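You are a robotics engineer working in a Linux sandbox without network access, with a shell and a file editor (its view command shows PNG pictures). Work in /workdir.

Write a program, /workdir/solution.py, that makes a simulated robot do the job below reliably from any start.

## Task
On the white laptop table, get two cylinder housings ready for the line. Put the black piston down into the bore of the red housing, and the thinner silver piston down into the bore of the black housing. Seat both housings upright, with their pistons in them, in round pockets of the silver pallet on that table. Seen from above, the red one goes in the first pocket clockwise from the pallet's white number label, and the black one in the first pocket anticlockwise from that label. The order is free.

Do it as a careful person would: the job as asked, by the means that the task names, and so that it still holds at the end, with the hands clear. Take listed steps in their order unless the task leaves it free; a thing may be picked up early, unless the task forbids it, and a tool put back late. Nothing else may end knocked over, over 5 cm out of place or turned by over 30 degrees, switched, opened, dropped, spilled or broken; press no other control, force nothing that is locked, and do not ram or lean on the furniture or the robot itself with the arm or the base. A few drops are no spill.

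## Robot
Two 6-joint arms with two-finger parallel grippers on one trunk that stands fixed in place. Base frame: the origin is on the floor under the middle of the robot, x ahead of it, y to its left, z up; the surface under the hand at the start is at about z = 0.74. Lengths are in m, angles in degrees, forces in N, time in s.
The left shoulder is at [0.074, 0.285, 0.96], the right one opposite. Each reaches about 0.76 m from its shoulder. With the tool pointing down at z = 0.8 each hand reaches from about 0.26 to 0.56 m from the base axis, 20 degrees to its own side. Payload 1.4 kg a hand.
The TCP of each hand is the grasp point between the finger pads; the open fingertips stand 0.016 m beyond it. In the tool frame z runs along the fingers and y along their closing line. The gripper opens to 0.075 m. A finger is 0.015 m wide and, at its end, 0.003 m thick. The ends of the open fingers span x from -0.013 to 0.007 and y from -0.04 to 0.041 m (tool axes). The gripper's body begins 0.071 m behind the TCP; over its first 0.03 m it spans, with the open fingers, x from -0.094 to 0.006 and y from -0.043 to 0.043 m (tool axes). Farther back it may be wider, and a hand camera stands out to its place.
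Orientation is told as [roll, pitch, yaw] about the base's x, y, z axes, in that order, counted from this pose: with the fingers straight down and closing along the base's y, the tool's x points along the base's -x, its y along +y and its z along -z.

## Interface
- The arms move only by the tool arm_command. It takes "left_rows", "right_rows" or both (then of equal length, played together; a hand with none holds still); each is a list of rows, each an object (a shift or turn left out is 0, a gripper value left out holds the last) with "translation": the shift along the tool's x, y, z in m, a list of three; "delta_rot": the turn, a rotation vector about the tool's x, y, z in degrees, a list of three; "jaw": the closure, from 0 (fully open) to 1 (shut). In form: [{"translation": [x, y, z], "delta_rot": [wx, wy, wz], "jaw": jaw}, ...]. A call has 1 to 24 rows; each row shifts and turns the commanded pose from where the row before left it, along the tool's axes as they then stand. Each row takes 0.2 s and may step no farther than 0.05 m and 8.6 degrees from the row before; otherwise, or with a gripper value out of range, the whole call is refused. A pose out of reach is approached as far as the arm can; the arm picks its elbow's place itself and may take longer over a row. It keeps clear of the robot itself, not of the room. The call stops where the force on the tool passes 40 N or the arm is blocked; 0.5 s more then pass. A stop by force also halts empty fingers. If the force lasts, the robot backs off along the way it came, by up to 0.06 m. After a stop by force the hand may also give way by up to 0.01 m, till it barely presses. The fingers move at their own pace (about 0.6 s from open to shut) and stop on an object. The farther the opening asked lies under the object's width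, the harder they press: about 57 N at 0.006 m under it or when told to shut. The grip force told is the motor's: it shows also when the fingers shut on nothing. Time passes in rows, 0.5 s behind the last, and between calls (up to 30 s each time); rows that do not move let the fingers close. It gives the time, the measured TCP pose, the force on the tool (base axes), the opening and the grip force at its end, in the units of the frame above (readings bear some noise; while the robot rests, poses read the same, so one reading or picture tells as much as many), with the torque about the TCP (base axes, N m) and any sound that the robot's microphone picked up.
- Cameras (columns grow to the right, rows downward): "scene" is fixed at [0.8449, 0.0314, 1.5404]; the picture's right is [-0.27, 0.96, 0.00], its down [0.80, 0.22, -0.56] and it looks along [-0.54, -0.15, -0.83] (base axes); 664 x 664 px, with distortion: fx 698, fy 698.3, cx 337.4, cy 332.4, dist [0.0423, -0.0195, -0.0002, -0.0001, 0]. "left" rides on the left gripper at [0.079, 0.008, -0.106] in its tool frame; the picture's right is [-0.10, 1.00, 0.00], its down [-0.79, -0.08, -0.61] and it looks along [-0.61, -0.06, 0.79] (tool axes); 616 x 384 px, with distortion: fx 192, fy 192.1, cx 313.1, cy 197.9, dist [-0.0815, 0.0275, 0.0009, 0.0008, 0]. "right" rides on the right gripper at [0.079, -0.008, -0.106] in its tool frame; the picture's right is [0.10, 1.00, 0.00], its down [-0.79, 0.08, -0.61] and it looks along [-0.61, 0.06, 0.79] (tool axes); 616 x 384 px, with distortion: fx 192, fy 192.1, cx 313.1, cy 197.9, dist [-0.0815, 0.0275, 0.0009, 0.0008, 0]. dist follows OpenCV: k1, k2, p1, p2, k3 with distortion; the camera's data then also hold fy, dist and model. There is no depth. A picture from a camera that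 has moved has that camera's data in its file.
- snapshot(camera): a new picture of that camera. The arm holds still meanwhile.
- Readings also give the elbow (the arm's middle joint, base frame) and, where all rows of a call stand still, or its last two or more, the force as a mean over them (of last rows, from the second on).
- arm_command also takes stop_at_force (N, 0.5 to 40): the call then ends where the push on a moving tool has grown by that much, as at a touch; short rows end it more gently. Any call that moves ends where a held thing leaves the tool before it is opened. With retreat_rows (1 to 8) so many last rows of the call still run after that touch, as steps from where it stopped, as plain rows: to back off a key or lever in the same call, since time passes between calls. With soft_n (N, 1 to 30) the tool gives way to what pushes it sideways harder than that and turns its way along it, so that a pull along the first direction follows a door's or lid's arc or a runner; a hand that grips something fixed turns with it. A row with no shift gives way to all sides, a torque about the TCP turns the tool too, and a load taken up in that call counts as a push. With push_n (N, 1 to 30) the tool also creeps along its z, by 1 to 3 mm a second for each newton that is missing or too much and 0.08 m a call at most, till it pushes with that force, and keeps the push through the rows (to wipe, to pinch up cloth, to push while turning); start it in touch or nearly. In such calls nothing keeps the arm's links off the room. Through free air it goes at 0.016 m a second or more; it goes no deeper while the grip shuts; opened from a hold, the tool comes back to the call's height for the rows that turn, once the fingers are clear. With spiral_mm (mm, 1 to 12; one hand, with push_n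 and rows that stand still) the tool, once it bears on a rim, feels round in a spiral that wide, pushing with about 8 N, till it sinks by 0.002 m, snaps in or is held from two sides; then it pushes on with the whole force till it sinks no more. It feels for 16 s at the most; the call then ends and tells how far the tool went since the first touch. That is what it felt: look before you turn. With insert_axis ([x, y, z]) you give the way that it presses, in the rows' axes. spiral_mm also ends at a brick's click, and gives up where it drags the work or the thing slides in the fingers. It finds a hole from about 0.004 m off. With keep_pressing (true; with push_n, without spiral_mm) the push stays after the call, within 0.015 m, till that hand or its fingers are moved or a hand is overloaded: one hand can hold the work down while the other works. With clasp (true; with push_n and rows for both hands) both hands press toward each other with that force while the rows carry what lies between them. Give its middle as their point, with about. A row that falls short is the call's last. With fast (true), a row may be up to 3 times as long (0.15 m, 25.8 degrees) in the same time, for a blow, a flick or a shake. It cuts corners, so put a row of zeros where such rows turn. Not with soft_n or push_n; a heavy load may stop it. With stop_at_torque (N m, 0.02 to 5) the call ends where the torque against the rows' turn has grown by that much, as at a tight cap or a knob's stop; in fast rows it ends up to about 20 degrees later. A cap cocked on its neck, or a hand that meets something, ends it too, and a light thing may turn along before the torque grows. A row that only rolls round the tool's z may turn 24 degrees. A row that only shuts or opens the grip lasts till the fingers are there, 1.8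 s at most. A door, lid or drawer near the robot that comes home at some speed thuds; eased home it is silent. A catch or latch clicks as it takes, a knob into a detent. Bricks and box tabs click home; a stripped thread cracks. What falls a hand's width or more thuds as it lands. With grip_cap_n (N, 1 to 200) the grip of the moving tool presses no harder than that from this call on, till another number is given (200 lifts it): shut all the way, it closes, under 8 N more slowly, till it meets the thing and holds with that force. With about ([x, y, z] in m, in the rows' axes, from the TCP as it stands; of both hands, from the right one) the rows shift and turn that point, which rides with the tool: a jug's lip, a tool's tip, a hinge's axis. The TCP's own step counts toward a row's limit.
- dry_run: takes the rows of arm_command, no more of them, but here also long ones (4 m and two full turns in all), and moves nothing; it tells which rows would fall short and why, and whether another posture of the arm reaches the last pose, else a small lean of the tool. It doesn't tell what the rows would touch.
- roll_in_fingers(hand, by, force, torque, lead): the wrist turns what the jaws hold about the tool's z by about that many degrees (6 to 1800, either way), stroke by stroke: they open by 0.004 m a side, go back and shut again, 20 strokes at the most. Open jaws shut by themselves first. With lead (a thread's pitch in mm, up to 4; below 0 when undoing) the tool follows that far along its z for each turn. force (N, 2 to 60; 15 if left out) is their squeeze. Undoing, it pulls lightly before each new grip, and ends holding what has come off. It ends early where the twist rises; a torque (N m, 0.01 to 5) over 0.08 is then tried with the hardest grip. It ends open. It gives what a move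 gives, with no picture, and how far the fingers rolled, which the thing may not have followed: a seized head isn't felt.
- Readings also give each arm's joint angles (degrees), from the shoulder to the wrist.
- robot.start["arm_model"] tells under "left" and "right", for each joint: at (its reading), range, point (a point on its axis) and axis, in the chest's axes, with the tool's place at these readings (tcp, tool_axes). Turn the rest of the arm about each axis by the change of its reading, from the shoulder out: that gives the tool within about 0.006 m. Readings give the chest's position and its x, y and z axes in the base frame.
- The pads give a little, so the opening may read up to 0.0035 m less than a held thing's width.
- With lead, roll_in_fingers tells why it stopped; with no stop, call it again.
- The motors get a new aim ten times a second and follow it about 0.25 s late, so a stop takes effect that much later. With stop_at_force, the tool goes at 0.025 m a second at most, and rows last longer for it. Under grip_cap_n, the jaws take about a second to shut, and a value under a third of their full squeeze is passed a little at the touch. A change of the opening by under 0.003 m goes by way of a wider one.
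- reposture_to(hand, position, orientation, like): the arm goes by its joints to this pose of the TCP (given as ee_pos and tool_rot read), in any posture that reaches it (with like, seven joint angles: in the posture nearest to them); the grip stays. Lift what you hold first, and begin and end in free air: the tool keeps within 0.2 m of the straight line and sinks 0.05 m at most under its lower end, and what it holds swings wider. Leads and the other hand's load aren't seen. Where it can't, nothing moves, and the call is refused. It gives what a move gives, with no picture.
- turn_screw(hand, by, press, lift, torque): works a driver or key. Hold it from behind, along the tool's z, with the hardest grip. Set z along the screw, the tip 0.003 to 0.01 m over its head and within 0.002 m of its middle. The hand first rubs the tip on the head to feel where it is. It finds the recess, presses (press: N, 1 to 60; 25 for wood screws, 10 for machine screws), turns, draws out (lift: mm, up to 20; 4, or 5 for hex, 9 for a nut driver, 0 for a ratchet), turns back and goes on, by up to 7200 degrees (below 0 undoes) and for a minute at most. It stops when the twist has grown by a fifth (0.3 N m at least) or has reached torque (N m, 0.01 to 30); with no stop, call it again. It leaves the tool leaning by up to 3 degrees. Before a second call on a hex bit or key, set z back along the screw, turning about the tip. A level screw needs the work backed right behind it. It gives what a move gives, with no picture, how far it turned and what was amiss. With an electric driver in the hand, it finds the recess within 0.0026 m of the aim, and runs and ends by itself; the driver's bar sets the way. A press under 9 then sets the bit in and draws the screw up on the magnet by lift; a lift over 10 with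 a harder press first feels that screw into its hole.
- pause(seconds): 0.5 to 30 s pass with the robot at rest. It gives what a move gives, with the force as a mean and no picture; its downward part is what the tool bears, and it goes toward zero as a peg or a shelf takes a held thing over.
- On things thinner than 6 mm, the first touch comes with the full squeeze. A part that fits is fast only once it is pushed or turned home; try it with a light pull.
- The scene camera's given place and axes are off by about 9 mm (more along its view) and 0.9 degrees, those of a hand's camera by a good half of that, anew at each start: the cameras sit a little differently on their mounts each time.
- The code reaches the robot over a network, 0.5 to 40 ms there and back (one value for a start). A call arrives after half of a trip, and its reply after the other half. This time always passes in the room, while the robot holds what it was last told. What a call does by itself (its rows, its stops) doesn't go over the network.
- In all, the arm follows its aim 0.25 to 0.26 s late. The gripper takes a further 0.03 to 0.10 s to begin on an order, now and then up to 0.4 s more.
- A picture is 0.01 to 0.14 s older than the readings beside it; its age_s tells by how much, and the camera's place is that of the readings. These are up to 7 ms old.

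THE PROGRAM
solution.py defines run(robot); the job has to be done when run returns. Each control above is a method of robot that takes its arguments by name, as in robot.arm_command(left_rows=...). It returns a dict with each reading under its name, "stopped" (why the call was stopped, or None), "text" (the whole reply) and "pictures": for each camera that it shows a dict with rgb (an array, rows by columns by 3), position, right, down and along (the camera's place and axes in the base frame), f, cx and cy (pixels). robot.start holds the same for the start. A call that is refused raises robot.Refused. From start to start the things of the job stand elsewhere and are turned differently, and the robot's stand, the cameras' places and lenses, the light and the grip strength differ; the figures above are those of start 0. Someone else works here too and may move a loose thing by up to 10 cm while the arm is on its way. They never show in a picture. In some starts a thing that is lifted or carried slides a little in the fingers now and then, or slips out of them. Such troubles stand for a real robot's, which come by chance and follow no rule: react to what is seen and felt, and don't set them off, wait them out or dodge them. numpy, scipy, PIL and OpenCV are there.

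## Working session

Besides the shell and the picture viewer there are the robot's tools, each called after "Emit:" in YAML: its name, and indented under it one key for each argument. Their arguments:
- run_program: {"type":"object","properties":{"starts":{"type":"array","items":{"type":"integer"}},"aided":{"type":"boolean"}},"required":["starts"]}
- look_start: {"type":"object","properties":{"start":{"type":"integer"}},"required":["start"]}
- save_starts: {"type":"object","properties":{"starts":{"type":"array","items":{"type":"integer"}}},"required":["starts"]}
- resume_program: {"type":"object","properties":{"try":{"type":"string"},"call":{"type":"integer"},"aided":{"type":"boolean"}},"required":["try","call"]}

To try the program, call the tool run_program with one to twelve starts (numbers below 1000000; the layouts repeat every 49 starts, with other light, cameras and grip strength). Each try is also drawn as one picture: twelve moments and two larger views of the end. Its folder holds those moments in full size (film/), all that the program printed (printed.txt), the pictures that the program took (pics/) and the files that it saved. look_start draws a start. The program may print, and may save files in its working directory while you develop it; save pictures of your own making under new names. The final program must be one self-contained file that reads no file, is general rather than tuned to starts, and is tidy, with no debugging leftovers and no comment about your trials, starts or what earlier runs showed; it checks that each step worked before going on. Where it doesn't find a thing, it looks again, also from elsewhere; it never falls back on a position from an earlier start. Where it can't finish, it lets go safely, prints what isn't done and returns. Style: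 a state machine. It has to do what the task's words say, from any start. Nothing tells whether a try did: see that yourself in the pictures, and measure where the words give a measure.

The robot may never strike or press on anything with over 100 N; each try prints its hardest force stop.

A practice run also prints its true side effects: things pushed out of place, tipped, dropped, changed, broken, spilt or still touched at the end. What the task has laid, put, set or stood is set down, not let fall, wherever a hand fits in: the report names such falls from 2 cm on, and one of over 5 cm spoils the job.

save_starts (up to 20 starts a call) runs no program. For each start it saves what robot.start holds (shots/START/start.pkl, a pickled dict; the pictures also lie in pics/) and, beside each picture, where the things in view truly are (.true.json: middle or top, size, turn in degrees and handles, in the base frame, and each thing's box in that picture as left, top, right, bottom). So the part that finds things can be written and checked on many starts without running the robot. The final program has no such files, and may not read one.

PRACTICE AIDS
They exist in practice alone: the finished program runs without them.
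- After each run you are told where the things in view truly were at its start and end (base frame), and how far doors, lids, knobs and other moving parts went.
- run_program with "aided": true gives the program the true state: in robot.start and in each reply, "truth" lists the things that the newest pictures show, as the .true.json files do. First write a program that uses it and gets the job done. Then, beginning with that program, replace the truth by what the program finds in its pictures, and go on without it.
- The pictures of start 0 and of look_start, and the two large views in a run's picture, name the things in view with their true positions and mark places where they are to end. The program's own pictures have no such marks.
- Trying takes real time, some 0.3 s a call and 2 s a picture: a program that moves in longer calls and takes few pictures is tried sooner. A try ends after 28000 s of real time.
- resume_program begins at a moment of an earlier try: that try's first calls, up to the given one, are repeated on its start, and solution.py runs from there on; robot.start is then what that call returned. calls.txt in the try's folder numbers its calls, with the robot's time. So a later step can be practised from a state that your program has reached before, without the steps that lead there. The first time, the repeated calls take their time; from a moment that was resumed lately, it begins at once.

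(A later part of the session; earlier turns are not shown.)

```bash
cd /workdir/dev; cat src/00_head.py src/55_world.py src/60_plan.py
```

```text
"""Put two pistons into their cylinder housings and seat the housings in the pallet.

Lengths are in metres and angles in radians. Poses are 4 x 4 matrices in the base frame.
"""
import contextlib
import copy
import functools
import itertools
import operator
from collections import Counter, defaultdict
from dataclasses import dataclass, replace

import cv2
import numpy as np
from scipy import sparse
from scipy.linalg import block_diag
from scipy.sparse.csgraph import dijkstra
from scipy.spatial.transform import Rotation

DEG = np.pi / 180
MM = 0.001
X, Y, Z = np.eye(3)
TABLE_Z = 0.74


# ---------------------------------------------------------------- geometry

def turn(vector):
    """Rotation matrix of a rotation vector, or of each of a list of them."""
    return Rotation.from_rotvec(np.array(vector, float)).as_matrix()


def turn_of(rotation):
    """Rotation vector of a rotation matrix."""
    return cv2.Rodrigues(np.ascontiguousarray(rotation))[0].ravel()


def frame(origin=(0, 0, 0), rotation=np.eye(3)):
    """A pose, or an array of them."""
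    pose = np.zeros(np.broadcast_shapes(np.shape(origin)[:-1], np.shape(rotation)[:-2]) + (4, 4))
    pose[..., :3, :3], pose[..., :3, 3], pose[..., 3, 3] = rotation, origin, 1
    return pose


def inverse(pose):
    return frame(-pose[:3, 3] @ pose[:3, :3], pose[:3, :3].T)


def carry(pose, points):
    """Points given in the frame `pose`, in the frame that `pose` is given in."""
    return np.asarray(points) @ pose[:3, :3].T + pose[:3, 3]


def shifted(pose, shift):
    return frame(pose[..., :3, 3] + shift, pose[..., :3, :3])


def twisted(pose, twist):
    """The pose shifted by twist[:3] and turned about its own origin by twist[3:]."""
    return frame(pose[..., :3, 3] + twist[..., :3], turn(twist[..., 3:]) @ pose[..., :3, :3])


def twist_between(start, end):
    return np.r_[end[:3, 3] - start[:3, 3], turn_of(end[:3, :3] @ start[:3, :3].T)]


def between(start, end, share):
    """The pose at a share of the straight way from one pose to another, or an array of such poses."""
    turning = Rotation.from_matrix(end[..., :3, :3] @ start[..., :3, :3].swapaxes(-1, -2)).as_rotvec()
    return twisted(start, share * np.concatenate([(end - start)[..., :3, 3], turning], -1))


def length(vectors):
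    return np.linalg.norm(vectors, axis=-1)


def unit(vectors):
    return vectors / np.maximum(length(vectors), 1e-12)[..., None]


def heading(angle):
    return np.stack([np.cos(angle), np.sin(angle), 0 * angle], -1)


def angle_between(a, b):
    return np.arccos(np.clip(np.sum(unit(a) * unit(b), -1), -1, 1))


def bearing(vector):
    return np.arctan2(vector[..., 1], vector[..., 0])


def levelled(pose, z):
    """The level pose at height z that has this pose's place and heading."""
    return frame([*pose[:2, 3], z], turn(bearing(pose[:2, 0]) * Z))


def upright_to(axis):
    """The shortest rotation that takes z to an axis."""
    return turn(heading(bearing(axis) + 90 * DEG) * angle_between(Z, axis))


def tilt_of(pose):
    return angle_between(pose[:3, 2], Z)


def grid(*axes):
    return np.stack(np.meshgrid(*axes, indexing="ij"), -1).reshape(-1, len(axes))


def span(half, step):
    count = int(round(half / step))
    return np.arange(-count, count + 1) * step
# ---------------------------------------------------------------- what stands where

@dataclass
class Solid:
    """A box, or a cylinder about its z axis: the pose of its middle and its half sizes."""
    pose: np.ndarray
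    half: np.ndarray
    is_round: bool = False

    def distance(self, points):
        local = np.abs((points - self.pose[:3, 3]) @ self.pose[:3, :3])
        beyond = [local[..., axis] - self.half[axis] for axis in range(3)]
        if self.is_round:
            beyond[:2] = [np.hypot(local[..., 0], local[..., 1]) - self.half[0]]
        return np.sqrt(sum(gap.clip(0) ** 2 for gap in beyond)) + np.maximum.reduce(beyond).clip(None, 0)

    def blocks(self, starts, ends):
        """Whether the straight ways between these points pass through it; a cylinder counts as a box."""
        start, step = (starts - self.pose[:3, 3]) @ self.pose[:3, :3], (ends - starts) @ self.pose[:3, :3] + 1e-12
        near, far = np.sort([(-self.half - start) / step, (self.half - start) / step], 0)
        return np.maximum(near.max(-1), 0) < np.minimum(far.min(-1), 1)


def box(pose, low, high):
    """A box by two opposite corners, in mm in a frame."""
    low, high = np.array(low) * MM, np.array(high) * MM
    return Solid(pose @ frame((low + high) / 2), (high - low) / 2)


TABLE = box(frame(TABLE_Z * Z), (-900, -1200, -200), (1500, 1200, 0))
HOUSING_TOP_Z = Pallet.top_z - Pallet.pocket_depth + RED_HOUSING.height
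FLOORS = (TABLE_Z, Pallet.top_z, HOUSING_TOP_Z, TABLE_Z + Cell.laptop_height)


class World:
    """The poses of the cell, the pallet and the parts, as far as they are known."""
    pocket_sides = {RED_HOUSING: -1, BLACK_HOUSING: 1}      # clockwise and anticlockwise from the label
    housing_for = {BLACK_PISTON: RED_HOUSING, SILVER_PISTON: BLACK_HOUSING}

    def __init__(self):
        self.cell = self.pallet = None
        self.parts = {}
        self.placed = set()
        self.failed_grips = defaultdict(list)       # of each part, the tool's axes
        self.false_finds = defaultdict(list)        # of each part, places where it proved not to be

    def seat(self, part):
        """The pose in which a part is to end."""
        if part.kind == "housing":
            return self.pallet @ frame([*Pallet.pocket * [1, self.pocket_sides[part]], -Pallet.pocket_depth])
        housing = self.housing_for[part]
        return (self.parts[housing] if housing in self.placed else self.seat(housing)) @ frame(BORE_FLOOR * Z)

    def over_pallet(self, place):
        return self.pallet is not None and np.all(np.abs(carry(inverse(self.pallet), place)[:2]) < Pallet.half_size)

    def on_pallet(self):
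        return {part: pose for part, pose in self.parts.items() if self.over_pallet(part.middle(pose))}

    def move_pallet(self, pose):
        """Take a new pose of the pallet; what stands on it goes with it."""
        pose = levelled(pose, Pallet.top_z)
        for part, before in self.on_pallet().items():
            self.parts[part] = pose @ inverse(self.pallet) @ before
        self.pallet = pose

    def floor_at(self, place):
        """Height of what a part would stand on at a place; None off the table."""
        if self.over_pallet(place):
            seated = self.placed.intersection(self.pocket_sides)
            taken = any(length((self.seat(housing)[:3, 3] - place)[:2]) < housing.radius for housing in seated)
            return HOUSING_TOP_Z if taken else Pallet.top_z
        spot = tuple(map(float, carry(inverse(self.cell), place)[:2]))
        for area, height in ((Cell.laptop, Cell.laptop_height), (Cell.table, 0)):
            if cv2.pointPolygonTest(np.float32(area), spot, False) > 0:
                return TABLE_Z + height
        return None

    def furniture(self):
        """The laptop with its lid, plug and lead, the next station, and the robot's own beam, trunk and shoulders."""
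        solids = [box(self.cell, (-370, -12, 0), (0, 250, 24)),
                  box(self.cell @ Laptop.lid, (-370, -4, -4), (0, 250, 7)),
                  box(self.cell, (0, 152, 0), (36, 168, 30)),
                  box(self.cell, (445, -500, -200), (1200, 290, 85)),
                  box(self.cell, (520, -500, 0), (1200, 290, 250)),
                  box(frame(), (-60, -425, 825), (190, 425, 895)),
                  box(frame(), (-60, -60, 825), (60, 60, 1400)),
                  *(Solid(frame([0.06, y, 0.985]), np.array([0.07, 0.07, 0.095]), True) for y in (-0.3, 0.3))]
        for start, end in zip(Cell.lead, Cell.lead[1:]):
            stretch = self.cell @ frame([*start, 0], turn(bearing(end - start) * Z))
            solids.append(box(stretch, (0, -4, 0), (length(end - start) / MM, 4, 15 if start[0] < 0.1 else 10)))
        return solids

    def lid_zone(self):
        """The space round and under the laptop's lid, which the hand enters only on the way to a grasp."""
        return box(self.cell @ Laptop.lid, (-370, -4, -14), (12, 262, 200))

    def obstacles(self, without=()):
        """All that stands on or over the table: the furniture, the pallet and the parts."""
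        solids = self.furniture()
        if self.pallet is not None:
            solids.append(box(self.pallet, (*-Pallet.half_size / MM, -41), (*Pallet.half_size / MM, 0)))
        for part, pose in self.parts.items():
            if part not in without:
                half = np.array([part.radius, part.radius, 0.5 * part.height])
                solids.append(Solid(pose @ frame(half[2] * Z), half, True))
        return solids


def ball(place, size):
    return place + size * np.r_[np.eye(3), -np.eye(3)]


def screened(solids, eyes, place, size=10 * MM):
    """For each eye, the share of a ball round a place that those solids hide which are not at the place itself."""
    others = [solid for solid in solids if solid.distance(place) > 3 * MM]
    return np.any([solid.blocks(ball(place, size), eyes[..., None, :]) for solid in others], 0).mean(-1)
# ---------------------------------------------------------------- planning
# A hold is the pose of a held part in the tool frame. The pads keep the part's axis in their plane, so a
# hold has one angle, its lean: how far the fingers lean from the vertical when the part is upright.

OPENING = {"housing": 58 * MM, "piston": 24 * MM}
RELEASE = {"housing": 58 * MM, "piston": 12 * MM}                   # wider, fingers in a bore would grip it from inside
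FINGERTIP_Z = 16 * MM
FAR, NEAR, AT_PART = range(3)                                       # the stops on the way to a grasp
STAND_OFFS = np.array([60, 28, 0]) * MM

# Spheres (x, y, z, radius in mm) that fill a finger, with y counted outward from its pad, and the hand.
FINGER_SPHERES = np.array(
    [(x, size, z, size) for xs, z, size in (((-1, 5), 14.5, 1.7), ((-7, -1, 4.5), 8, 2.3), ((-16, -6, 4), 0, 2.8),
                                            ((-25, -11, 3), -11, 4), ((-35, -16, 2), -24, 5.5), ((-49, -24, 0), -39, 8),
                                            ((-84, -62, -32, -2), -57, 11)) for x in xs]) * MM
HAND_SPHERES = np.array(
    [(x, y, -77, 11) for x in (-83, -63, -43, -23, -3) for y in (-33, -11, 11, 33) if abs(y) > 20 or abs(x + 43) > 30]
    + [(x, y, z, 3) for x in (-91, 4) for y in (-40, 40) for z in (-73, -84)]
    + [(-44, 0, z, 31) for z in (-105, -130)] + [(-80, 0, -96, 17)] + [(x, 0, -124, 7) for x in range(0, 75, 15)]) * MM
CAMERA_SPHERE = np.array([0, 0, -18, 19]) * MM

# A part goes into its hole tilted: it lands short of the hole and slides toward its low edge till that edge
# finds the far wall. Each step gives its foot's place ahead of and above the pocket's floor or the bore's mouth,
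# and the share of the tilt. From the landing on they aim beyond what the part can reach, so the soft arm presses.
SLIDES = {"housing": np.array([(-7, 14, 1), (-7, 1, 1), (0, -1, 1), (7, -2, 1), (3, -5, 0)]) * [MM, MM, 1],
          "piston": np.array([(-6, 10, 1), (-6, -3, 1), (1, -6, 1), (4, -10, 1), (0.5, -10, 0.35)]) * [MM, MM, 1]}
SLIDE_TILTS = {"housing": {8: 0, -8: 1.5}, "piston": {20: 0, 12: 0.3, 28: 0.3, -14: 1.5}}       # degrees: cost
SKEWS = {"housing": np.radians([0, 8]), "piston": np.radians([0, 8, 16, 25, 35, 45])}
DETOUR_COST = 6.0
# The ranges of a bent grasp: the tool's azimuth, lean and roll; where the pads meet the part, across and from their
# tips; the slant of the first draw back; and the shift and the turn of the second.
BENT_GRASP = np.r_[np.radians([(-200, 200), (0, 75), (-200, 200)]), np.array([(-7, 3), (3, 6)]) * MM,
                   np.radians([(-80, 80)]), np.array([(-70, 70), (-70, 70), (0, 70)]) * MM, np.radians([(-25, 25)] * 3)]
HARD_GRASP, HOPELESS_GRASP = 6.0, 60.0                              # costs


def skew_cost(skew):
    return (skew / (12 * DEG)) ** 2


def lean_of(axes_in_tool):
    return np.arctan2(-axes_in_tool[..., 0], -axes_in_tool[..., 2])


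def hold_with(origin, lean):
    return frame(origin, tool_axes(0, lean, 0).T)


def squared_up(part, hold):
    """The hold as the closed pads make it: centred between them, with the part's axis in their plane."""
    turned = hold_with(np.zeros(3), lean_of(hold[:3, 2]))
    return shifted(turned, carry(hold, part.grip_point) * [1, 0, 1] - carry(turned, part.grip_point))


def finger_height(hold):
    """How far the fingertips stay above the foot of a held part."""
    return carry(inverse(hold), Fingers.corners)[:, 2].min()


def load_spheres(part, hold):
    """Spheres that fill a held part, in the tool frame."""
    size = 4 * MM
    around = (part.radius - size) * heading(np.arange(8) * 45 * DEG)
    levels = (size,) if part.kind == "piston" else (size, part.height - size)
    points = np.vstack([around + z * Z for z in levels])
    return np.c_[carry(hold, points), np.full(len(points), size)]


@dataclass
class Grasp:
    cost: float
    stops: np.ndarray           # poses of the tool on the way in, counted from the part's grip point

    @property
    def axes(self):
        return self.stops[..., AT_PART, :3, :3]

    def tool(self, part, pose, stop=AT_PART):
        return shifted(self.stops[..., stop, :, :], carry(pose, part.grip_point))


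@dataclass
class Slide:
    cost: float
    spin: float                 # bearing of the hand
    plane: float                # bearing of the plane in which the arm bends
    tilt: float

    def tool(self, hold, target, step):
        ahead, up, share = step
        origin = target + np.asarray(np.sign(self.tilt) * ahead)[..., None] * heading(self.plane) + up * Z
        axes = turns(Z, self.plane) @ turns(Y, share * self.tilt) @ turns(Z, self.spin - self.plane)
        return frame(origin, axes) @ inverse(hold)

    def progress(self, foot, target):
        """How far a part's foot is ahead of and above the target."""
        return np.sign(self.tilt) * (foot - target) @ heading(self.plane), (foot - target)[2]


@dataclass
class SetDown:
    cost: float
    pose: np.ndarray            # of the part as it touches the table


class Planner:
    """Chooses poses and ways for one arm that keep clear of all that the world holds."""

    def __init__(self, arm, world):
        self.arm, self.world = arm, world

    def strain(self, postures, opening, margins, without=(), load=np.zeros((0, 4)), near_lid=False):
        """Cost of postures for coming near things and joint limits; infinite where they touch or are out of reach.

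        `margins` are the gaps wished for at the fingers with their load, and at the rest of the arm.
        """
        costs = joint_strain(postures - self.arm.offsets[:6])
        for stop in self.arm.stopped_at:
            costs += 4 * np.nan_to_num(np.exp(-0.5 * (length(postures - stop) / (8 * DEG)) ** 2))
        valid = np.isfinite(costs)
        links = link_frames(self.arm.base, postures[valid])
        fingers = [(FINGER_SPHERES + [0, opening / 2, 0, 0]) * [1, side, 1, 1] for side in (-1, 1)]
        camera = np.r_[carry(self.arm.mount, CAMERA_SPHERE[:3]), CAMERA_SPHERE[3]]
        forearm = [(x, 0, FOREARM[2], 0.04) for x in np.linspace(0, FOREARM[0], 5)]
        wrist = [(0, 0, 0, 0.042)] + [(WRIST_LINK, 0, z, 0.036) for z in (0, 0.03, 0.058)]
        groups = [(links[-1], np.vstack([*fingers, load]), margins[0]), (links[-1], np.vstack([HAND_SPHERES, camera]), margins[1]),
                  (links[2], np.array(forearm), margins[1]), (links[3], np.array(wrist), margins[1])]
        solids = [TABLE, *self.world.obstacles(without)] + [self.world.lid_zone()] * (not near_lid)
        lack = np.zeros((len(solids), valid.sum()))
        for (origins, axes), spheres, wished in groups:
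            middle = spheres[:, :3].mean(0)
            size = (length(spheres[:, :3] - middle) + spheres[:, 3]).max()
            for solid, worst in zip(solids, lack):
                near = solid.distance(origins + axes @ middle) < size + wished
                gaps = solid.distance(origins[near, None] + spheres[:, :3] @ axes[near].swapaxes(1, 2)) - spheres[:, 3]
                worst[near] = np.maximum(worst[near], 1 - gaps.min(1) / wished)
        costs[valid] += np.sum(3 * lack ** 2 + 30 * (lack - 0.7).clip(0) + 1000 * (lack - 1).clip(0), 0)
        return costs

    def close_strain(self, tools, opening, most=25, **options):
        """The strain of tool poses for work close to things, with a preference for a straight wrist."""
        postures = solve_joints(self.arm.base, tools)
        costs = self.strain(postures, opening, (8 * MM, 20 * MM), **options)
        costs += np.nan_to_num(0.5 * postures[..., WRIST_YAW] ** 2 + 0.15 * postures[..., ROLL] ** 2)
        return np.where(costs < most, costs, np.inf)

    def way(self, goal, margin, load=np.zeros((0, 4))):
        """Postures from here to a goal: the straight way in joint angles, raised or drawn in where it must be."""
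        arm = self.arm
        line = np.array([arm.joints, *arm.rows_to(arm.joints, goal, 0.55), goal])
        rises = np.array([0, 10, 20, 32, 46, 62, 80, 100, 125, 155, 190, 230]) * MM
        pulls = np.array([0, 20, 45, 80, 125]) * MM
        shifts = rises[:, None, None] * Z - pulls[:, None] * heading(line[:, SWING])[:, None, None]
        tools = shifted(tool_pose(arm.base, line)[:, None, None], shifts)
        postures = solve_joints(arm.base, tools)
        postures[:, 0, 0] = line
        costs = self.strain(postures, arm.width, (margin, margin + 10 * MM), load=load)
        costs[[0, -1], 0, 0] = 0
        nodes, edges = np.arange(costs.size).reshape(costs.shape), []
        for step in itertools.product((0, 1), (-1, 0, 1), (-1, 0, 1)):
            here, there = (tuple(slice(max(sign * d, 0), n + min(sign * d, 0)) for d, n in zip(step, costs.shape)) for sign in (-1, 1))
            distance = length(tools[there][..., :3, 3] - tools[here][..., :3, 3]) + 0.01
            edges.append(np.stack([distance * (1 + costs[here] + costs[there]), nodes[here], nodes[there]]).reshape(3, -1))
        weights, starts, ends = np.hstack(edges)[:, np.isfinite(np.hstack(edges)[0])]
        graph = sparse.csr_matrix((weights, (starts.astype(int), ends.astype(int))), (costs.size,) * 2)
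        before, route = dijkstra(graph, indices=0, return_predecessors=True)[1], [nodes[-1, 0, 0]]
        while route[-1] > 0:
            route.append(before[route[-1]])
        if route[-1] < 0 or costs.flat[route].max() > max(60, 1.2 * costs[1, 0, 0]):
            return None
        return list(postures.reshape(-1, 6)[route[-2::-1]])

    def viewpoint(self, target, distance, lean, roll, side, margin, load):
        """A posture from which the hand's camera sees a place from about this distance, or None.

        `side` is how far the hand is wished to point aside from the line from the shoulder to the place.
        """
        arm = self.arm
        rolls = [0] if len(load) else span(60 * DEG, 30 * DEG)
        aside, leans, rolled, farther = grid(span(90 * DEG, 15 * DEG), np.arange(-20, 51, 5) * DEG, rolls, [1, 1.2, 1.5, 1.9]).T
        axes = tool_axes(bearing(target - arm.base) + aside, leans, roll + rolled)
        sights = (axes @ unit(np.array([-0.33, 0, 1]))) * distance * farther[:, None]
        postures = solve_joints(arm.base, frame(target - sights - axes @ arm.mount[:3, 3], axes))
        costs = self.strain(postures, arm.width, (margin, margin), load=load)
        costs += (aside - side) ** 2 + 3 * (leans - lean) ** 2 + 3 * rolled ** 2 + 2 * (farther - 1)
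        costs += 12 * screened(self.world.obstacles(), target - sights, target)
        return postures[costs.argmin()] if costs.min() < 16 else None

    def slide(self, part, hold):
        """The best way to slide a part that is held so into its place, or None."""
        target = self.entry(part)
        aside, tilts = grid(span(100 * DEG, 10 * DEG), list(SLIDE_TILTS[part.kind])).T
        spins = bearing(target - self.arm.base) + aside
        planes = np.nan_to_num(solve_joints(self.arm.base, frame(target, turns(Z, spins)) @ inverse(hold), stretch=True)[:, SWING])
        slides, steps = Slide(0, spins, planes, tilts * DEG), SLIDES[part.kind]
        sunk = steps[-1] * [0, part.kind == "piston", 1]
        without = [part, self.world.housing_for.get(part)]
        costs = np.max([self.close_strain(slides.tool(hold, target, step), OPENING[part.kind], without=without)
                        for step in (steps[0] + [0, 0.02, 0], steps[0], steps[0] + [0.015, -0.009, 0], sunk)], 0)
        lean = lean_of(hold[:3, 2]) - tilts * DEG
        costs += [SLIDE_TILTS[part.kind][tilt] for tilt in tilts] + 2 * (lean - 15 * DEG) ** 2 + 0.5 * aside ** 2
        best = costs.argmin()
        return Slide(costs[best], spins[best], planes[best], tilts[best] * DEG) if np.isfinite(costs[best]) else None

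    def entry(self, part):
        """The place from which the steps of a part's slide are counted."""
        seat = self.world.seat(part)[:3, 3]
        return seat if part.kind == "housing" else seat + (RED_HOUSING.height - BORE_FLOOR) * Z

    def free_spots(self, part):
        """A few places on the table, well within reach, where a part can be set down and taken again."""
        spots = carry(self.world.cell, grid(np.arange(0.06, 0.35, 0.02), np.arange(-0.06, 0.39, 0.02), [0.005]))
        gaps = np.min([solid.distance(spots) for solid in self.world.obstacles([part])], 0) - part.radius
        costs = 30 * (0.05 - gaps).clip(0) + 6 * np.abs(length((spots - self.arm.base)[:, :2]) - 0.41)
        chosen = []
        for spot in spots[np.argsort(costs)][np.sort(costs) < 1.5]:
            if all(length(spot - other) > 0.07 for other in chosen):
                chosen.append(spot)
        return chosen[:4]

    def set_down(self, part, hold):
        """The best way to put a held part on the table: so that it comes to stand upright, or else on its side."""
        lying = part.lying_tilt
        options = [(tilt * DEG, (tilt / 20) ** 2) for tilt in range(-30, 31, 10)] + [(-lying, DETOUR_COST), (lying, DETOUR_COST)]
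        poses, costs = [], []
        for rank, spot in enumerate(self.free_spots(part)):
            for (tilt, cost), aside in itertools.product(options, span(150 * DEG, 30 * DEG)):
                axes = turn((bearing(spot - self.arm.base) + aside) * Z) @ turn(tilt * Y)
                poses.append(frame(part.resting(spot, axes[:, 2], TABLE_Z)[:3, 3], axes))
                costs.append(cost + 0.1 * rank + (abs(tilt) == lying) * abs(np.cos(aside)))
        if not poses:
            return None
        tools = np.array(poses) @ inverse(hold)
        costs += np.max([self.close_strain(shifted(tools, up * Z), OPENING[part.kind], without=[part]) for up in (0, 0.04)], 0)
        return SetDown(costs.min(), poses[costs.argmin()]) if np.isfinite(costs.min()) else None

    def blindness(self, tools, place, opening):
        """For each pose of the tool, the share of a small thing at a place that the hand's camera would not see."""
        in_tool = (ball(place, 8 * MM) - tools[:, None, :3, 3]) @ tools[:, :3, :3]
        behind_things = screened(self.world.obstacles(), (tools @ self.arm.mount)[:, :3, 3], place)
        return np.maximum(behind_things, 1 - self.arm.would_show(in_tool, opening).mean(-1))

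    def grasp_costs(self, part, grasps, most=25):
        """What each of an array of grasps costs at the part, on the way in, for a poor view and for being skew."""
        pose, opening = self.world.parts[part], OPENING[part.kind]
        strain = functools.partial(self.close_strain, most=most, without=[part], near_lid=True)
        costs = strain(grasps.tool(part, pose), opening)
        left = np.isfinite(costs)
        if left.any():
            far, near, at_part = (grasps.tool(part, pose, stop)[left] for stop in (FAR, NEAR, AT_PART))
            way_in = np.array([between(at_part, near, 0.5), *(between(near, far, third / 3) for third in range(3))])
            costs[left] = (np.maximum(costs[left], strain(at_part, part.grip_width))
                           + 0.7 * strain(way_in, opening).max(0) + 0.3 * strain(far, opening, near_lid=False)
                           + 1.5 * self.blindness(near, part.middle(pose), opening)
                           + 12 * self.blindness(far, part.middle(pose), opening))
        for failed in self.world.failed_grips[part]:
            costs += 1.5 * np.exp(4 * (np.sum(grasps.axes * failed, (1, 2)) - 3))
        return costs + skew_cost(np.arcsin(grasps.axes[:, :, 1] @ pose[:3, 2]))

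    def grasps(self, part, skew):
        """For each lean at which a part can be taken, the best straight grasp whose closing line is so skew to it."""
        pose, found = self.world.parts[part], {}
        aside, leans, skews = grid(span(175 * DEG, 7 * DEG), span(145 * DEG, 5 * DEG), sorted({-skew, skew})).T
        spins = bearing(pose[:3, 3] - self.arm.base) + aside
        axes = upright_to(pose[:3, 2]) @ turns(Z, spins) @ turns(X, skews) @ tool_axes(0, leans, 0)
        downward = axes[:, 2, 2] < -0.45
        axes, leans = axes[downward, None], leans[downward]
        for (bite, shallow), slant in itertools.product(((6 * MM, 0), (3 * MM, 1.5)), (0, 3)):
            away = unit(Z - slant * axes[..., 2] - axes[..., 1] * axes[..., 2:, 1])
            stops = frame(STAND_OFFS[:, None] * away - axes[..., 2] * (FINGERTIP_Z - bite), axes)
            costs = self.grasp_costs(part, Grasp(0, stops)) + shallow + 0.07 * slant
            for index in np.flatnonzero(np.isfinite(costs)):
                if leans[index] not in found or costs[index] < found[leans[index]].cost:
                    found[leans[index]] = Grasp(costs[index], stops[index])
        return sorted(found.values(), key=lambda grasp: grasp.cost)

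    def bent_grasps(self, part, choices):
        """The grasps and bent ways in that rows of choices, within BENT_GRASP, stand for; each with its cost."""
        azimuth, lean, roll, off_middle, bite, slant = choices[:, :6].T
        axes = tool_axes(azimuth, lean, roll)
        at_part = frame(-off_middle[:, None] * axes[..., 0] - (FINGERTIP_Z - bite)[:, None] * axes[..., 2], axes)
        near = shifted(at_part, -STAND_OFFS[NEAR] * (axes @ turns(Y, slant))[..., 2])
        grasps = Grasp(0, np.stack([twisted(near, choices[:, 6:]), near, at_part], 1))
        costs = self.grasp_costs(part, grasps, np.inf)
        costs += 0.5 * (6 * MM - bite) / MM + (off_middle / (4 * MM)) ** 2 + np.sum(choices[:, 9:] ** 2, 1) / 0.3
        return replace(grasps, cost=costs)

    def bent_grasp(self, part, seed):
        """A grasp for a narrow place, found by scattering tries ever more closely round the best ones so far."""
        random, (low, high) = np.random.default_rng(seed), BENT_GRASP.T
        choices = random.uniform(low, high, (40000, len(low)))
        for spread in np.geomspace(0.15, 0.01, 30):
            grasps = self.bent_grasps(part, choices)
            order = np.argsort(grasps.cost)[:25]
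            steps = random.normal(0, spread, (500, len(low))) * (high - low) * (random.random((500, len(low))) < 0.35)
            choices = np.r_[choices[order], (random.choice(choices[order], 500) + steps).clip(low, high)]
        return Grasp(grasps.cost[order[0]], grasps.stops[order[0]])

    def onward(self, part, hold, detour):
        """The better of sliding a held part into its place and setting it down for a new grip, or None."""
        slide = self.slide(part, hold)
        if slide and slide.cost < detour:
            return slide
        down = self.set_down(part, hold)
        steps = [slide, down and replace(down, cost=down.cost + detour)]
        return min(filter(None, steps), key=lambda step: step.cost, default=None)

    def with_onward(self, part, grasp, detour):
        """The grasp with the cost of the best putting down that it allows added to its own."""
        pose = self.world.parts[part]
        step = self.onward(part, squared_up(part, inverse(grasp.tool(part, pose)) @ pose), detour)
        return replace(grasp, cost=grasp.cost + (step.cost if step else np.inf))

    def grasp(self, part, detour, bent_too):
        """The grasp that is best together with the putting down that it allows; its cost is infinite if none will do."""
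        best, by_cost = Grasp(np.inf, None), operator.attrgetter("cost")
        for skew in SKEWS[part.kind]:
            for grasp in self.grasps(part, skew) if skew_cost(skew) + 1 < best.cost else []:
                if grasp.cost < best.cost:
                    best = min(best, self.with_onward(part, grasp, detour), key=by_cost)
        if bent_too and part.kind == "piston" and best.cost > HARD_GRASP + detour:
            grasp = min((self.bent_grasp(part, seed) for seed in range(3)), key=by_cost)
            if grasp.cost < HOPELESS_GRASP:
                best = min(best, self.with_onward(part, grasp, detour), key=by_cost)
        return best

    def still_suits(self, grasp, part, planned):
        """Whether a grasp that was planned for one pose of a part will do for the pose that it has now."""
        pose = self.world.parts[part]
        if length(pose[:3, 3] - planned[:3, 3]) > 20 * MM or angle_between(pose[:3, 2], planned[:3, 2]) > 6 * DEG:
            return False
        return self.grasp_costs(part, replace(grasp, stops=grasp.stops[None]), np.inf)[0] < grasp.cost + 3
```

```bash
cd /workdir/dev; cat src/30_shapes.py src/50_find.py
```

```text
# ---------------------------------------------------------------- the things and their outlines

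class Shape:
    """Something with an outline, and how its edges show."""
    channel = GREY              # the mix of colours in which they show best
    faint = 6.0                 # a step in brightness that is only half believed
    bleed = 0.0                 # pixels by which they seem to lie toward their bright side


@dataclass(frozen=True)
class Turned(Shape):
    """A turned part: cylinders (radius, foot, top) stacked on its z axis, and rings on its top face."""
    colour: str
    kind: str
    cylinders: tuple
    rings: tuple                # (radius, sign)
    shades: tuple               # of its sides, its ends and what lies in each ring, against the surroundings
    foot_sign: int = 1          # of the edges under its cylinders

    def __str__(self):
        return f"{self.colour} {self.kind}"

    @property
    def shiny(self):
        return self.colour == "silver"

    @property
    def channel(self):
        return Y.astype(np.float32) if self.colour == "red" else GREY

    @property
    def faint(self):
        return 3.0 if self.shiny else 6.0

    @property
    def clarity(self):
        """What its edges and shades usually score where it truly is."""
        return 1.55 if not self.shiny else 1.3 if self.kind == "piston" else 1.1

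    @property
    def bleed(self):
        return 0.35 if self.colour == "red" else 0.0

    @property
    def sunk(self):
        """A housing as it shows when a pocket may hide its foot."""
        (radius, _, top), *others = self.cylinders
        return self if others else replace(self, cylinders=((radius, Pallet.pocket_depth + MM, top),))

    @property
    def aloft(self):
        """The part as it shows in the hand, where a shiny one has no shadow at its foot."""
        return replace(self, foot_sign=0) if self.shiny else self

    @property
    def radius(self):
        return self.cylinders[0][0]

    @property
    def height(self):
        return self.cylinders[-1][2]

    @property
    def grip_point(self):
        return (self.height - (10 * MM if self.kind == "housing" else 3 * MM)) * Z

    @property
    def grip_width(self):
        return 2 * self.cylinders[-1][0]

    @property
    def lying_tilt(self):
        (radius, _, disc_top), (top_radius, _, top) = self.cylinders[0], self.cylinders[-1]
        return 90 * DEG + np.arctan2(radius - top_radius, top - disc_top)

    def middle(self, pose):
        return carry(pose, 0.5 * self.height * Z)

    def lowest(self, pose):
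        """Height of its lowest point."""
        rise = pose[2, 2]
        spread = np.sqrt(max(1 - rise ** 2, 0))
        return pose[2, 3] + min(z * rise - radius * spread for radius, *ends in self.cylinders for z in ends)

    def resting(self, place, axis, floor):
        """Its pose with the middle over a place, the axis as given and the lowest point on a floor."""
        pose = frame(np.array([*place[:2], 0]) - 0.5 * self.height * axis, upright_to(axis))
        return shifted(pose, (floor - self.lowest(pose)) * Z)

    def resting_axes(self):
        """The ways it can come to rest: upright, on its side, or leaning on something."""
        tilts = [(0, 1), (self.lying_tilt, 16), (22 * DEG, 8)]
        return [np.sin(tilt) * heading(2 * np.pi * k / count) + np.cos(tilt) * Z
                for tilt, count in tilts for k in range(count)]

    def outline(self, eye):
        edges, distance = [], max(length(eye[:2]), 1e-6)
        for radius, foot, top in self.cylinders:
            for z, beyond in ((foot, eye[2] < foot), (top, eye[2] > top)):
                circle = ring(radius, z, int(12 + 1500 * radius), self.foot_sign if z == foot else 1)
                crease = beyond & (circle[:, 6:8] @ eye[:2] > radius)
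                if self.shiny and z == top:
                    circle[:, 9] = np.where(crease, -1, 0)
                elif z == foot > 0 and not self.shiny:
                    continue
                edges.append(circle if self.shiny else circle[~crease])
            if distance > radius and top - foot > 5 * MM:
                for side in (-1, 1):
                    out = heading(np.arctan2(eye[1], eye[0]) + side * np.arccos(radius / distance))
                    count = int(600 * (top - foot) * distance / length(eye)) + 1
                    edges.append(line(radius * out + foot * Z, radius * out + top * Z, count, out, int(not self.shiny)))
        edges += [ring(radius, self.height, int(8 + 1500 * radius), sign) for radius, sign in self.rings]
        edges = np.vstack(edges)
        return edges[~self.covers(edges[:, :3], eye)]

    def faces(self, eye):
        """The shade and the corners of each face that shows, the farthest first."""
        side, end, *inside = self.shades
        faces = []
        for radius, foot, top in sorted(self.cylinders, reverse=bool(eye[2] > self.cylinders[0][2])):
            faces.append((side, circles(radius, foot, top)))
            if not foot < eye[2] < top:
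                faces.append((end, circles(radius, np.clip(eye[2], foot, top))))
        if eye[2] > self.height:
            faces += [(shade, circles(radius, self.height)) for (radius, _), shade in zip(self.rings, inside)][::-1]
        return faces

    def covers(self, points, eye):
        """Whether the part stands between each point and the eye."""
        rays, covered = eye - points, np.zeros(len(points), bool)
        rise = np.where(np.abs(rays[:, 2]) < 1e-9, 1e-9, rays[:, 2])
        closest = -np.sum(points[:, :2] * rays[:, :2], 1) / np.maximum(length(rays[:, :2]) ** 2, 1e-12)
        for radius, foot, top in self.cylinders:
            ends = np.sort((np.array([[foot + 1e-5], [top - 1e-5]]) - points[:, 2]) / rise, 0).clip(0, 1)
            nearest = points + np.clip(closest, *ends)[:, None] * rays
            covered |= (ends[1] > ends[0]) & (length(nearest[:, :2]) < radius - 0.05 * MM)
        return covered

    def hide(self, view, pose):
        """Mark in a view what the part covers."""
        for radius, *ends in self.cylinders:
            view.hide(carry(pose, circles(radius + MM, *ends)))


HOUSING_BODY = ((19.9 * MM, 0, 25 * MM),)
BORE_FLOOR = 3 * MM
ROD = (4 * MM, 3 * MM, 24 * MM)
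RED_HOUSING = Turned("red", "housing", HOUSING_BODY, ((10.4 * MM, 1), (12.7 * MM, -1)), (-1.0, -1.2, -1.5, -1.2))
BLACK_HOUSING = Turned("black", "housing", HOUSING_BODY, ((8.5 * MM, 1), (11.7 * MM, -1)), (-1.3, -1.9, -2.4, -1.3))
SILVER_HOUSING = Turned("silver", "housing", HOUSING_BODY, ((10.4 * MM, 1), (12.7 * MM, -1)), (-0.2, -0.3, -0.8, 0))
BLACK_PISTON = Turned("black", "piston", ((10 * MM, 0, 3 * MM), ROD), (), (-1.6, -1.6))
SILVER_PISTON = Turned("silver", "piston", ((8 * MM, 0, 3 * MM), ROD), ((2.2 * MM, 1),), (-0.3, 0.03, -0.7))
PARTS = (RED_HOUSING, BLACK_HOUSING, SILVER_HOUSING, BLACK_PISTON, SILVER_PISTON)


@dataclass
class RodEnd(Shape):
    """What shows of a piston that is down in its bore."""
    piston: Turned
    channel, faint = np.float32([0.7, 0.2, 0.1]), 4.0

    def outline(self, eye):
        radius, _, top = ROD
        sign = -1 if self.piston.shiny else 1
        end = ring(radius, top, 20, sign)
        sides = [heading(bearing(eye) + side * 90 * DEG) for side in (-1, 1)]
        return np.vstack([end[end[:, 6:9] @ eye < 0]]
                         + [line(radius * out + top * Z, radius * out + (top - 6 * MM) * Z, 3, out, sign) for out in sides])


class Cell(Shape):
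    """The fixed furniture, in a frame on the table under the end of the laptop's hinge.

    x runs along the hinge away from the laptop, y toward the front of the keyboard.
    """
    faint = 5.0
    table = np.array([[-570, -404], [410, -370], [385, 435], [-595, 401]]) * MM
    paper = np.array([[111, -298], [407, -288], [400, -77], [104, -87]]) * MM
    laptop = np.array([[-370, -12], [0, -12], [0, 250], [-370, 250]]) * MM
    laptop_height, table_thickness = 24 * MM, 28 * MM
    lead = np.array([[35, 162], [100, 167], [190, 182], [250, 187], [310, 181], [370, 159], [430, 118]]) * MM
    work_middle = np.array([180, 130, 0]) * MM

    @classmethod
    def outline(cls, eye):
        laptop = polygon(cls.laptop, 5 * MM, 1)
        laptop = laptop[laptop[:, 1] > cls.laptop[0, 1] + MM]
        laptop[:, 2] = cls.laptop_height * (np.sum((eye - laptop[:, :3]) * laptop[:, 6:9], 1) < 0)
        table = polygon(cls.table, 8 * MM, -1)
        table = table[table[:, 0] > -0.1]
        underside = table[np.sum((eye - table[:, :3]) * table[:, 6:9], 1) > 0.1]
        underside[:, 2], underside[:, 9] = -cls.table_thickness, 0
        return np.vstack([laptop, table, underside, polygon(cls.paper, 5 * MM, -1)])


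class Laptop(Shape):
    """The corner of the laptop as it shows from nearby, in the cell's frame."""
    faint = 10.0
    lid = frame(29 * MM * Z, turn(125 * DEG * X))       # y runs up the lid, z out of its back
    lid_faces = np.array([-5, 7]) * MM
    screen = np.array([[-15, 200, -3], [-15, 20, -3], [-120, 20, -3]]) * MM

    @classmethod
    def outline(cls, eye):
        beside, _, behind = carry(inverse(cls.lid), eye)
        lid = [line((0, 0.01, z), (0, 0.2, z), 40, out * Z if beside > 0 else X, 1)
               for z, out in zip(cls.lid_faces, (-1, 1)) if (beside > 0) != ((behind - z) * out > 0)]
        if behind < -0.01:
            lid += [line(*cls.screen[:2], 36, X, -1), line(*cls.screen[1:], 24, -Y, -1)]
        rear, z = Cell.laptop[0, 1], MM if beside > 0 else Cell.laptop_height
        base = [line((0, rear + 4 * MM, z), (0, 0.13, z), 30, -Z if beside > 0 else X, 1)]
        if beside > 0.02 and eye[1] > 0:
            base.append(line((0, rear, 3 * MM), (0, rear, 21 * MM), 8, -Y, 1))
        return np.vstack([placed_outline(cls.lid, edges) for edges in lid] + base)


class Pallet(Shape):
    """The pallet's top face; its x axis points at the number label."""
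    top_z = 0.781
    half_size = np.array([62, 88.5]) * MM
    pocket = np.array([34, 55.5]) * MM
    pocket_depth = 4 * MM
    edges = np.vstack(
        [ring(20.6 * MM, 0.25 * MM, 48, 1, (sx * 34 * MM, sy * 55.5 * MM)) for sx in (-1, 1) for sy in (-1, 1)]
        + [ring(4.1 * MM, 0, 12, 1, (sx * 11 * MM, sy * 72.5 * MM)) for sx in (-1, 1) for sy in (-1, 1)]
        + [ring(2.6 * MM, 0, 12, 1),
           polygon(np.array([[41, -23.2], [56.6, -23.2], [56.6, 27.2], [41, 27.2]]) * MM, 2 * MM, -1),
           polygon(np.array([[57.2, -71.3], [57.2, 71.3], [46.2, 82.3], [-46.2, 82.3], [-57.2, 71.3],
                             [-57.2, -71.3], [-46.2, -82.3], [46.2, -82.3]]) * MM, 4 * MM, 0)])

    @classmethod
    def outline(cls, eye):
        return cls.edges


@dataclass
class Fingers(Shape):
    """The two fingers at a given opening, in the tool frame."""
    width: float
    faint = 8.0
    # One finger, with y counted outward from its pad: three corners of its back, three of its pad.
    corners = np.array([[6.8, 2.95, 15.4], [6.9, 7.65, -11.8], [7.2, 18.1, -37.3],
                        [-2.6, 0, 17.1], [-16.8, 0, 1.6], [-32.6, 0, -22.6]]) * MM

    def placed(self, points, side):
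        return (points + 0.5 * self.width * Y) * [1, side, 1]

    def outline(self, eye):
        edges = []
        for side in (-1, 1):
            corners = self.placed(self.corners, side)
            for first, count, out in ((0, 12, 1), (1, 10, 1), (3, 5, -1), (4, 8, -1)):
                start, step = corners[first], corners[first + 1] - corners[first]
                edges.append(line(start + 0.12 * step, start + 0.85 * step, count, side * out * Y, 1))
            tip = corners[0] - side * 1.4 * MM * Y
            edges.append(line(tip - 0.3 * MM * Y, tip + 0.3 * MM * Y, 3, Z, 1))
        return np.vstack(edges)

    def hide(self, view, tool):
        """Mark in a hand camera's view what the fingers and the gripper's body cover."""
        view.hide(carry(tool, grid([-94, 6], [-43, 43], [-100, -71]) * MM))
        root = np.array([[7, 32, -66], [7, 0, -66], [-75, 0, -66], [7, 0, -12]]) * MM
        tip = np.r_[self.corners[[0, 1, 3, 4]], [[6.7 * MM, 0, 15.3 * MM], root[3]]]
        for side, block in itertools.product((-1, 1), (tip, np.r_[self.corners[[1, 2, 4, 5]], root])):
            view.hide(carry(tool, self.placed(block, side)))
        view.hidden = cv2.dilate(view.hidden, np.ones((4, 4), np.uint8))
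# ---------------------------------------------------------------- finding things

def level_picture(view, image, centre, half, step, z):
    """The picture as it would look from straight above for things at height z, and what of it shows."""
    offsets = span(half, step)
    places = np.stack(np.broadcast_arrays(centre[0] + offsets, centre[1] + offsets[:, None], z), -1)
    pixels = view.project(places)
    return sample(image, pixels), view.shows(pixels, 1), places


def match_pattern(level, places, pattern, yaw_step):
    """The level pose at which a square pattern, turned about its middle, best matches a level picture."""
    middle, matches = len(pattern) // 2, []
    for yaw in np.arange(0, 360, yaw_step):
        turning = cv2.getRotationMatrix2D((middle, middle), -float(yaw), 1)
        scores = cv2.matchTemplate(level, cv2.warpAffine(pattern, turning, pattern.shape[:2]), cv2.TM_CCORR)
        _, score, _, (column, row) = cv2.minMaxLoc(scores)
        matches.append((score, yaw, row + middle, column + middle))
    _, yaw, row, column = max(matches)
    return frame(places[row, column], turn(yaw * DEG * Z))


def fine_detail(image):
    return np.clip(image - cv2.medianBlur(cv2.medianBlur(image, 5), 5), -0.12, 0.12)


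def pallet_pattern(step):
    x, y = np.meshgrid(*[span(0.09, step / 3)] * 2)
    pocket = np.hypot(np.abs(x) - Pallet.pocket[0], np.abs(y) - Pallet.pocket[1]) - 21 * MM
    shade = -0.35 * np.exp(np.minimum(pocket, 0) / (3 * MM)) * (pocket < 0)
    shade -= 0.4 * (np.hypot(np.abs(x) - 11 * MM, np.abs(y) - 72.5 * MM) < 4 * MM) + 0.8 * (np.hypot(x, y) < 3 * MM)
    across, along = np.abs(x - 48.7 * MM), np.abs(y - 2 * MM)
    shade += 0.35 * ((across < 7.7 * MM) & (along < 25 * MM)) - 0.8 * ((across < 3 * MM) & (along < 21 * MM))
    shade = cv2.blur(shade.astype(np.float32), (3, 3))[::3, ::3]
    return cv2.GaussianBlur(fine_detail(np.ascontiguousarray(shade)), (0, 0), 0.7)


def search_pallet(view, centre, half, z=Pallet.top_z):
    """Fit of the pallet's pockets, screws and label where they match best within `half` of a place."""
    step = 2 * MM
    grey = cv2.GaussianBlur(view.rgb @ GREY, (0, 0), 0.6)
    level, shown, places = level_picture(view, grey, centre, half + 0.09, step, z)
    guess = match_pattern(fine_detail(np.log(level + 15)) * shown, places, pallet_pattern(step), 4)
    pose = fit_outline(view, Pallet, guess, [0.02] * 3 + [0.1] * 3, reach=6).pose
    pose = max((pose, pose @ frame(rotation=turn(np.pi * Z))), key=lambda pose: lettering(view, pose))
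    return fit_outline(view, Pallet, pose, [0.01] * 3 + [0.05] * 3, reach=2.5)


def lettering(view, pose):
    """How much the brightness changes along the line on which this pose of the pallet has its label."""
    pixels = view.project(carry(pose, grid(48.7 * MM + span(2 * MM, MM), 2 * MM + span(20 * MM, MM), [0])))
    grey = sample(view.rgb @ GREY, pixels)[view.shows(pixels)]
    return np.std(np.log(grey + 15)) if len(grey) > 20 else 0.1


def search_cell(view):
    """Fit of the laptop, the paper and the table's edges, starting from the green lead and the dark laptop."""
    step, half = 5 * MM, 0.4
    level, shown, places = level_picture(view, np.log(view.rgb + 10), 0.35 * X, 0.45 + half, step, TABLE_Z + 8 * MM)
    green = cv2.GaussianBlur((level @ np.float32([-0.5, 1, -0.5]) - 0.15).clip(0, 0.3), (0, 0), 1)
    detail = np.tanh(3 * (level @ GREY - cv2.GaussianBlur(level @ GREY, (0, 0), 4)))
    middle = int(round(half / step))
    lead, laptop = np.zeros((2, 2 * middle + 1, 2 * middle + 1), np.float32)
    drawn = [np.round((points - Cell.work_middle[:2]) / step + middle).astype(np.int32) for points in (Cell.lead, Cell.laptop)]
    cv2.polylines(lead, drawn[:1], False, 30.0, 2)
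    cv2.fillConvexPoly(laptop, drawn[1], -1.0)
    pattern = np.dstack([lead, laptop - cv2.GaussianBlur(laptop, (0, 0), 4)])
    guess = match_pattern(np.dstack([green, detail]) * shown[..., None], places, pattern, 2)
    guesses = [levelled(guess @ frame(-Cell.work_middle @ turn(-yaw * Z), turn(yaw * Z)), TABLE_Z) for yaw in span(3 * DEG, DEG)]
    shifts = grid(span(0.024, 2 * MM), span(0.024, 2 * MM), span(0.012, 0.012))
    starts = [best_shift(view, Cell, guess, shifts)[0] for guess in guesses]
    fits = [fit_outline(view, Cell, start, [0.008] * 3 + [0.7 * DEG] * 3, reach=reach) for start in starts for reach in (3, 7)]
    return max(fits, key=lambda fit: fit.support)


def striking_places(view, part, centre, half, floor):
    """Places where something of the part's colour and size stands out from its surroundings, best first."""
    step, around = 2 * MM, part.radius + 16 * MM
    image = cv2.GaussianBlur(view.rgb, (0, 0), 0.6)
    level, shown, places = level_picture(view, image, centre, half + around, step, floor + 10 * MM)
    background = cv2.medianBlur(level.astype(np.uint8), 2 * int(around / step) + 5)
    change = np.log((level + 15) / (background + np.float32(15))) * shown[..., None]
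    red, green, dark = change[..., 0] - change[..., 1], change[..., 1] - change[..., 2], -change.max(-1)
    if part.shiny:
        other = np.uint8((red > 0.2) | (green > 0.15) | (dark > 1.0) | ~shown)
        other = cv2.dilate(cv2.morphologyEx(other, cv2.MORPH_OPEN, np.ones((2, 2), np.uint8)), np.ones((5, 5), np.uint8))
        signal = 5 * np.abs(change @ GREY).clip(0, 0.2) * (1 - other)
    else:
        signal = (red if part.colour == "red" else dark).clip(0, 1)
    score = cv2.GaussianBlur(signal, (0, 0), 0.5 * part.radius / step)
    peaks = (score == cv2.dilate(score, np.ones((9, 9), np.uint8))) & (score > 0.1) & shown
    return places[peaks][np.argsort(-score[peaks])]


def painted(view, part, pose):
    """The pixels in and around a part's outline, and the shade that the part would give each."""
    faces = [(shade, view.project(carry(pose, corners)).clip(-20, view.size + 20))
             for shade, corners in part.faces(carry(inverse(pose), view.eye))]
    corners, margin = np.vstack([corners for _, corners in faces]), np.clip(3 * MM * view.scale(pose[:3, 3]), 2.5, 12)
    low = np.floor(corners.min(0) - margin - 1)
    columns, rows = np.ceil(corners.max(0) + margin + 1 - low).astype(int).tolist()
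    canvas = np.zeros((4 * rows, 4 * columns, 2), np.float32)
    for shade, corners in faces:
        cv2.fillConvexPoly(canvas, cv2.convexHull(np.int32(4 * (corners - low) + 2)), (shade, 1))
    shades, covered = cv2.split(cv2.GaussianBlur(cv2.resize(canvas, (columns, rows), interpolation=cv2.INTER_AREA), (0, 0), 0.7))
    pixels = low + np.dstack(np.meshgrid(np.arange(columns), np.arange(rows)))
    used = (cv2.distanceTransform(np.uint8(covered < 0.5), cv2.DIST_L2, 3) <= margin) & view.shows(pixels, 1)
    return pixels[used], shades[used]


def likeness(view, part, pose):
    """How well the picture's brightness and redness agree with those of the part at this pose, up to 1."""
    pixels, shades = painted(view, part, pose)
    if len(pixels) < 20:
        return 0.0
    seen = np.log(sample(view.rgb, pixels) + 10) @ np.c_[GREY, X - Y]
    expected = np.outer(shades, (1, -1.1) if part.colour == "red" else (1, 0))
    trend = np.c_[np.ones(len(pixels)), (pixels - pixels.mean(0)) * part.shiny]
    seen, expected = (values - trend @ np.linalg.lstsq(trend, values, rcond=None)[0] for values in (seen, expected))
    return 2 * np.sum(seen * expected) / max(np.sum(seen ** 2 + expected ** 2), 1e-9)


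def fit_part(view, part, guesses, half, tilt=2 * DEG, rise=4 * MM):
    """The best fit of a part within `half` of any of these poses."""
    starts = []
    for guess in guesses:
        steps = span(half, max(half / 16, 1 / view.scale(guess[:3, 3])))
        starts.append(best_shift(view, part, guess, grid(steps, steps, [0])))
    by_edges = [pose for pose, _ in sorted(starts, key=lambda start: -start[1])]
    by_shades = sorted(by_edges[6:], key=lambda pose: -likeness(view, part, pose))
    spread = [5 * MM, 5 * MM, rise, tilt, tilt, tilt]
    fits = [fit_outline(view, part, pose, spread, reach=2.5) for pose in by_edges[:6] + by_shades[:3]]
    for fit in fits:
        fit.merit = min(1, fit.seen / 0.6) * (likeness(view, part, fit.pose) + fit.support) / part.clarity
    return max(fits, key=lambda fit: fit.merit)


def fit_resting(view, part, places, half, floor):
    """The part near any of these places: upright, unless it fits clearly better lying or leaning."""
    axes = part.resting_axes()
    upright = fit_part(view, part, [part.resting(place, axes[0], floor) for place in places], half)
    places = [part.middle(upright.pose), *places[:3]]
    poses = [part.resting(place, axis, floor) for place in places for axis in axes[1:]]
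    other = fit_part(view, part, poses, min(half, 12 * MM), 8 * DEG)
    other.merit -= 0.15 if part.shiny else 0.06
    return max(upright, other, key=lambda fit: fit.merit)


def right_way_up(view, part, pose, presumed_axis):
    """A housing's pose or the same turned end for end: as the end that shows tells, else as presumed."""
    ends = (pose, pose @ frame(part.height * Z, turn(np.pi * X)))
    facing, averted = sorted(ends, key=lambda end: angle_between(end[:3, 2], view.eye - part.middle(end)))
    face = np.vstack([ring(size * MM, part.height, 2 * size, 0)[:, :3] for size in range(2, 17, 2)])
    pixels = view.project(carry(facing, face))
    slant = angle_between(facing[:3, 2], view.eye - carry(facing, part.height * Z))
    if view.shows(pixels).mean() < 0.7 or slant > 68 * DEG:
        return max(ends, key=lambda end: end[:3, 2] @ presumed_axis)
    relief = np.std(np.log(sample(view.smoothed(tuple(part.channel)), pixels)[view.shows(pixels)] + 10))
    return facing if relief > 0.13 else averted


def search_part(view, part, centre, half, floor, possible):
    """The best fit of a part on a floor within `half` of a place, among places that `possible` allows, or None."""
    places = list(itertools.islice(filter(possible, striking_places(view, part, centre, half, floor)), 40))
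    return fit_resting(view, part, places, 16 * MM, floor) if places else None
```

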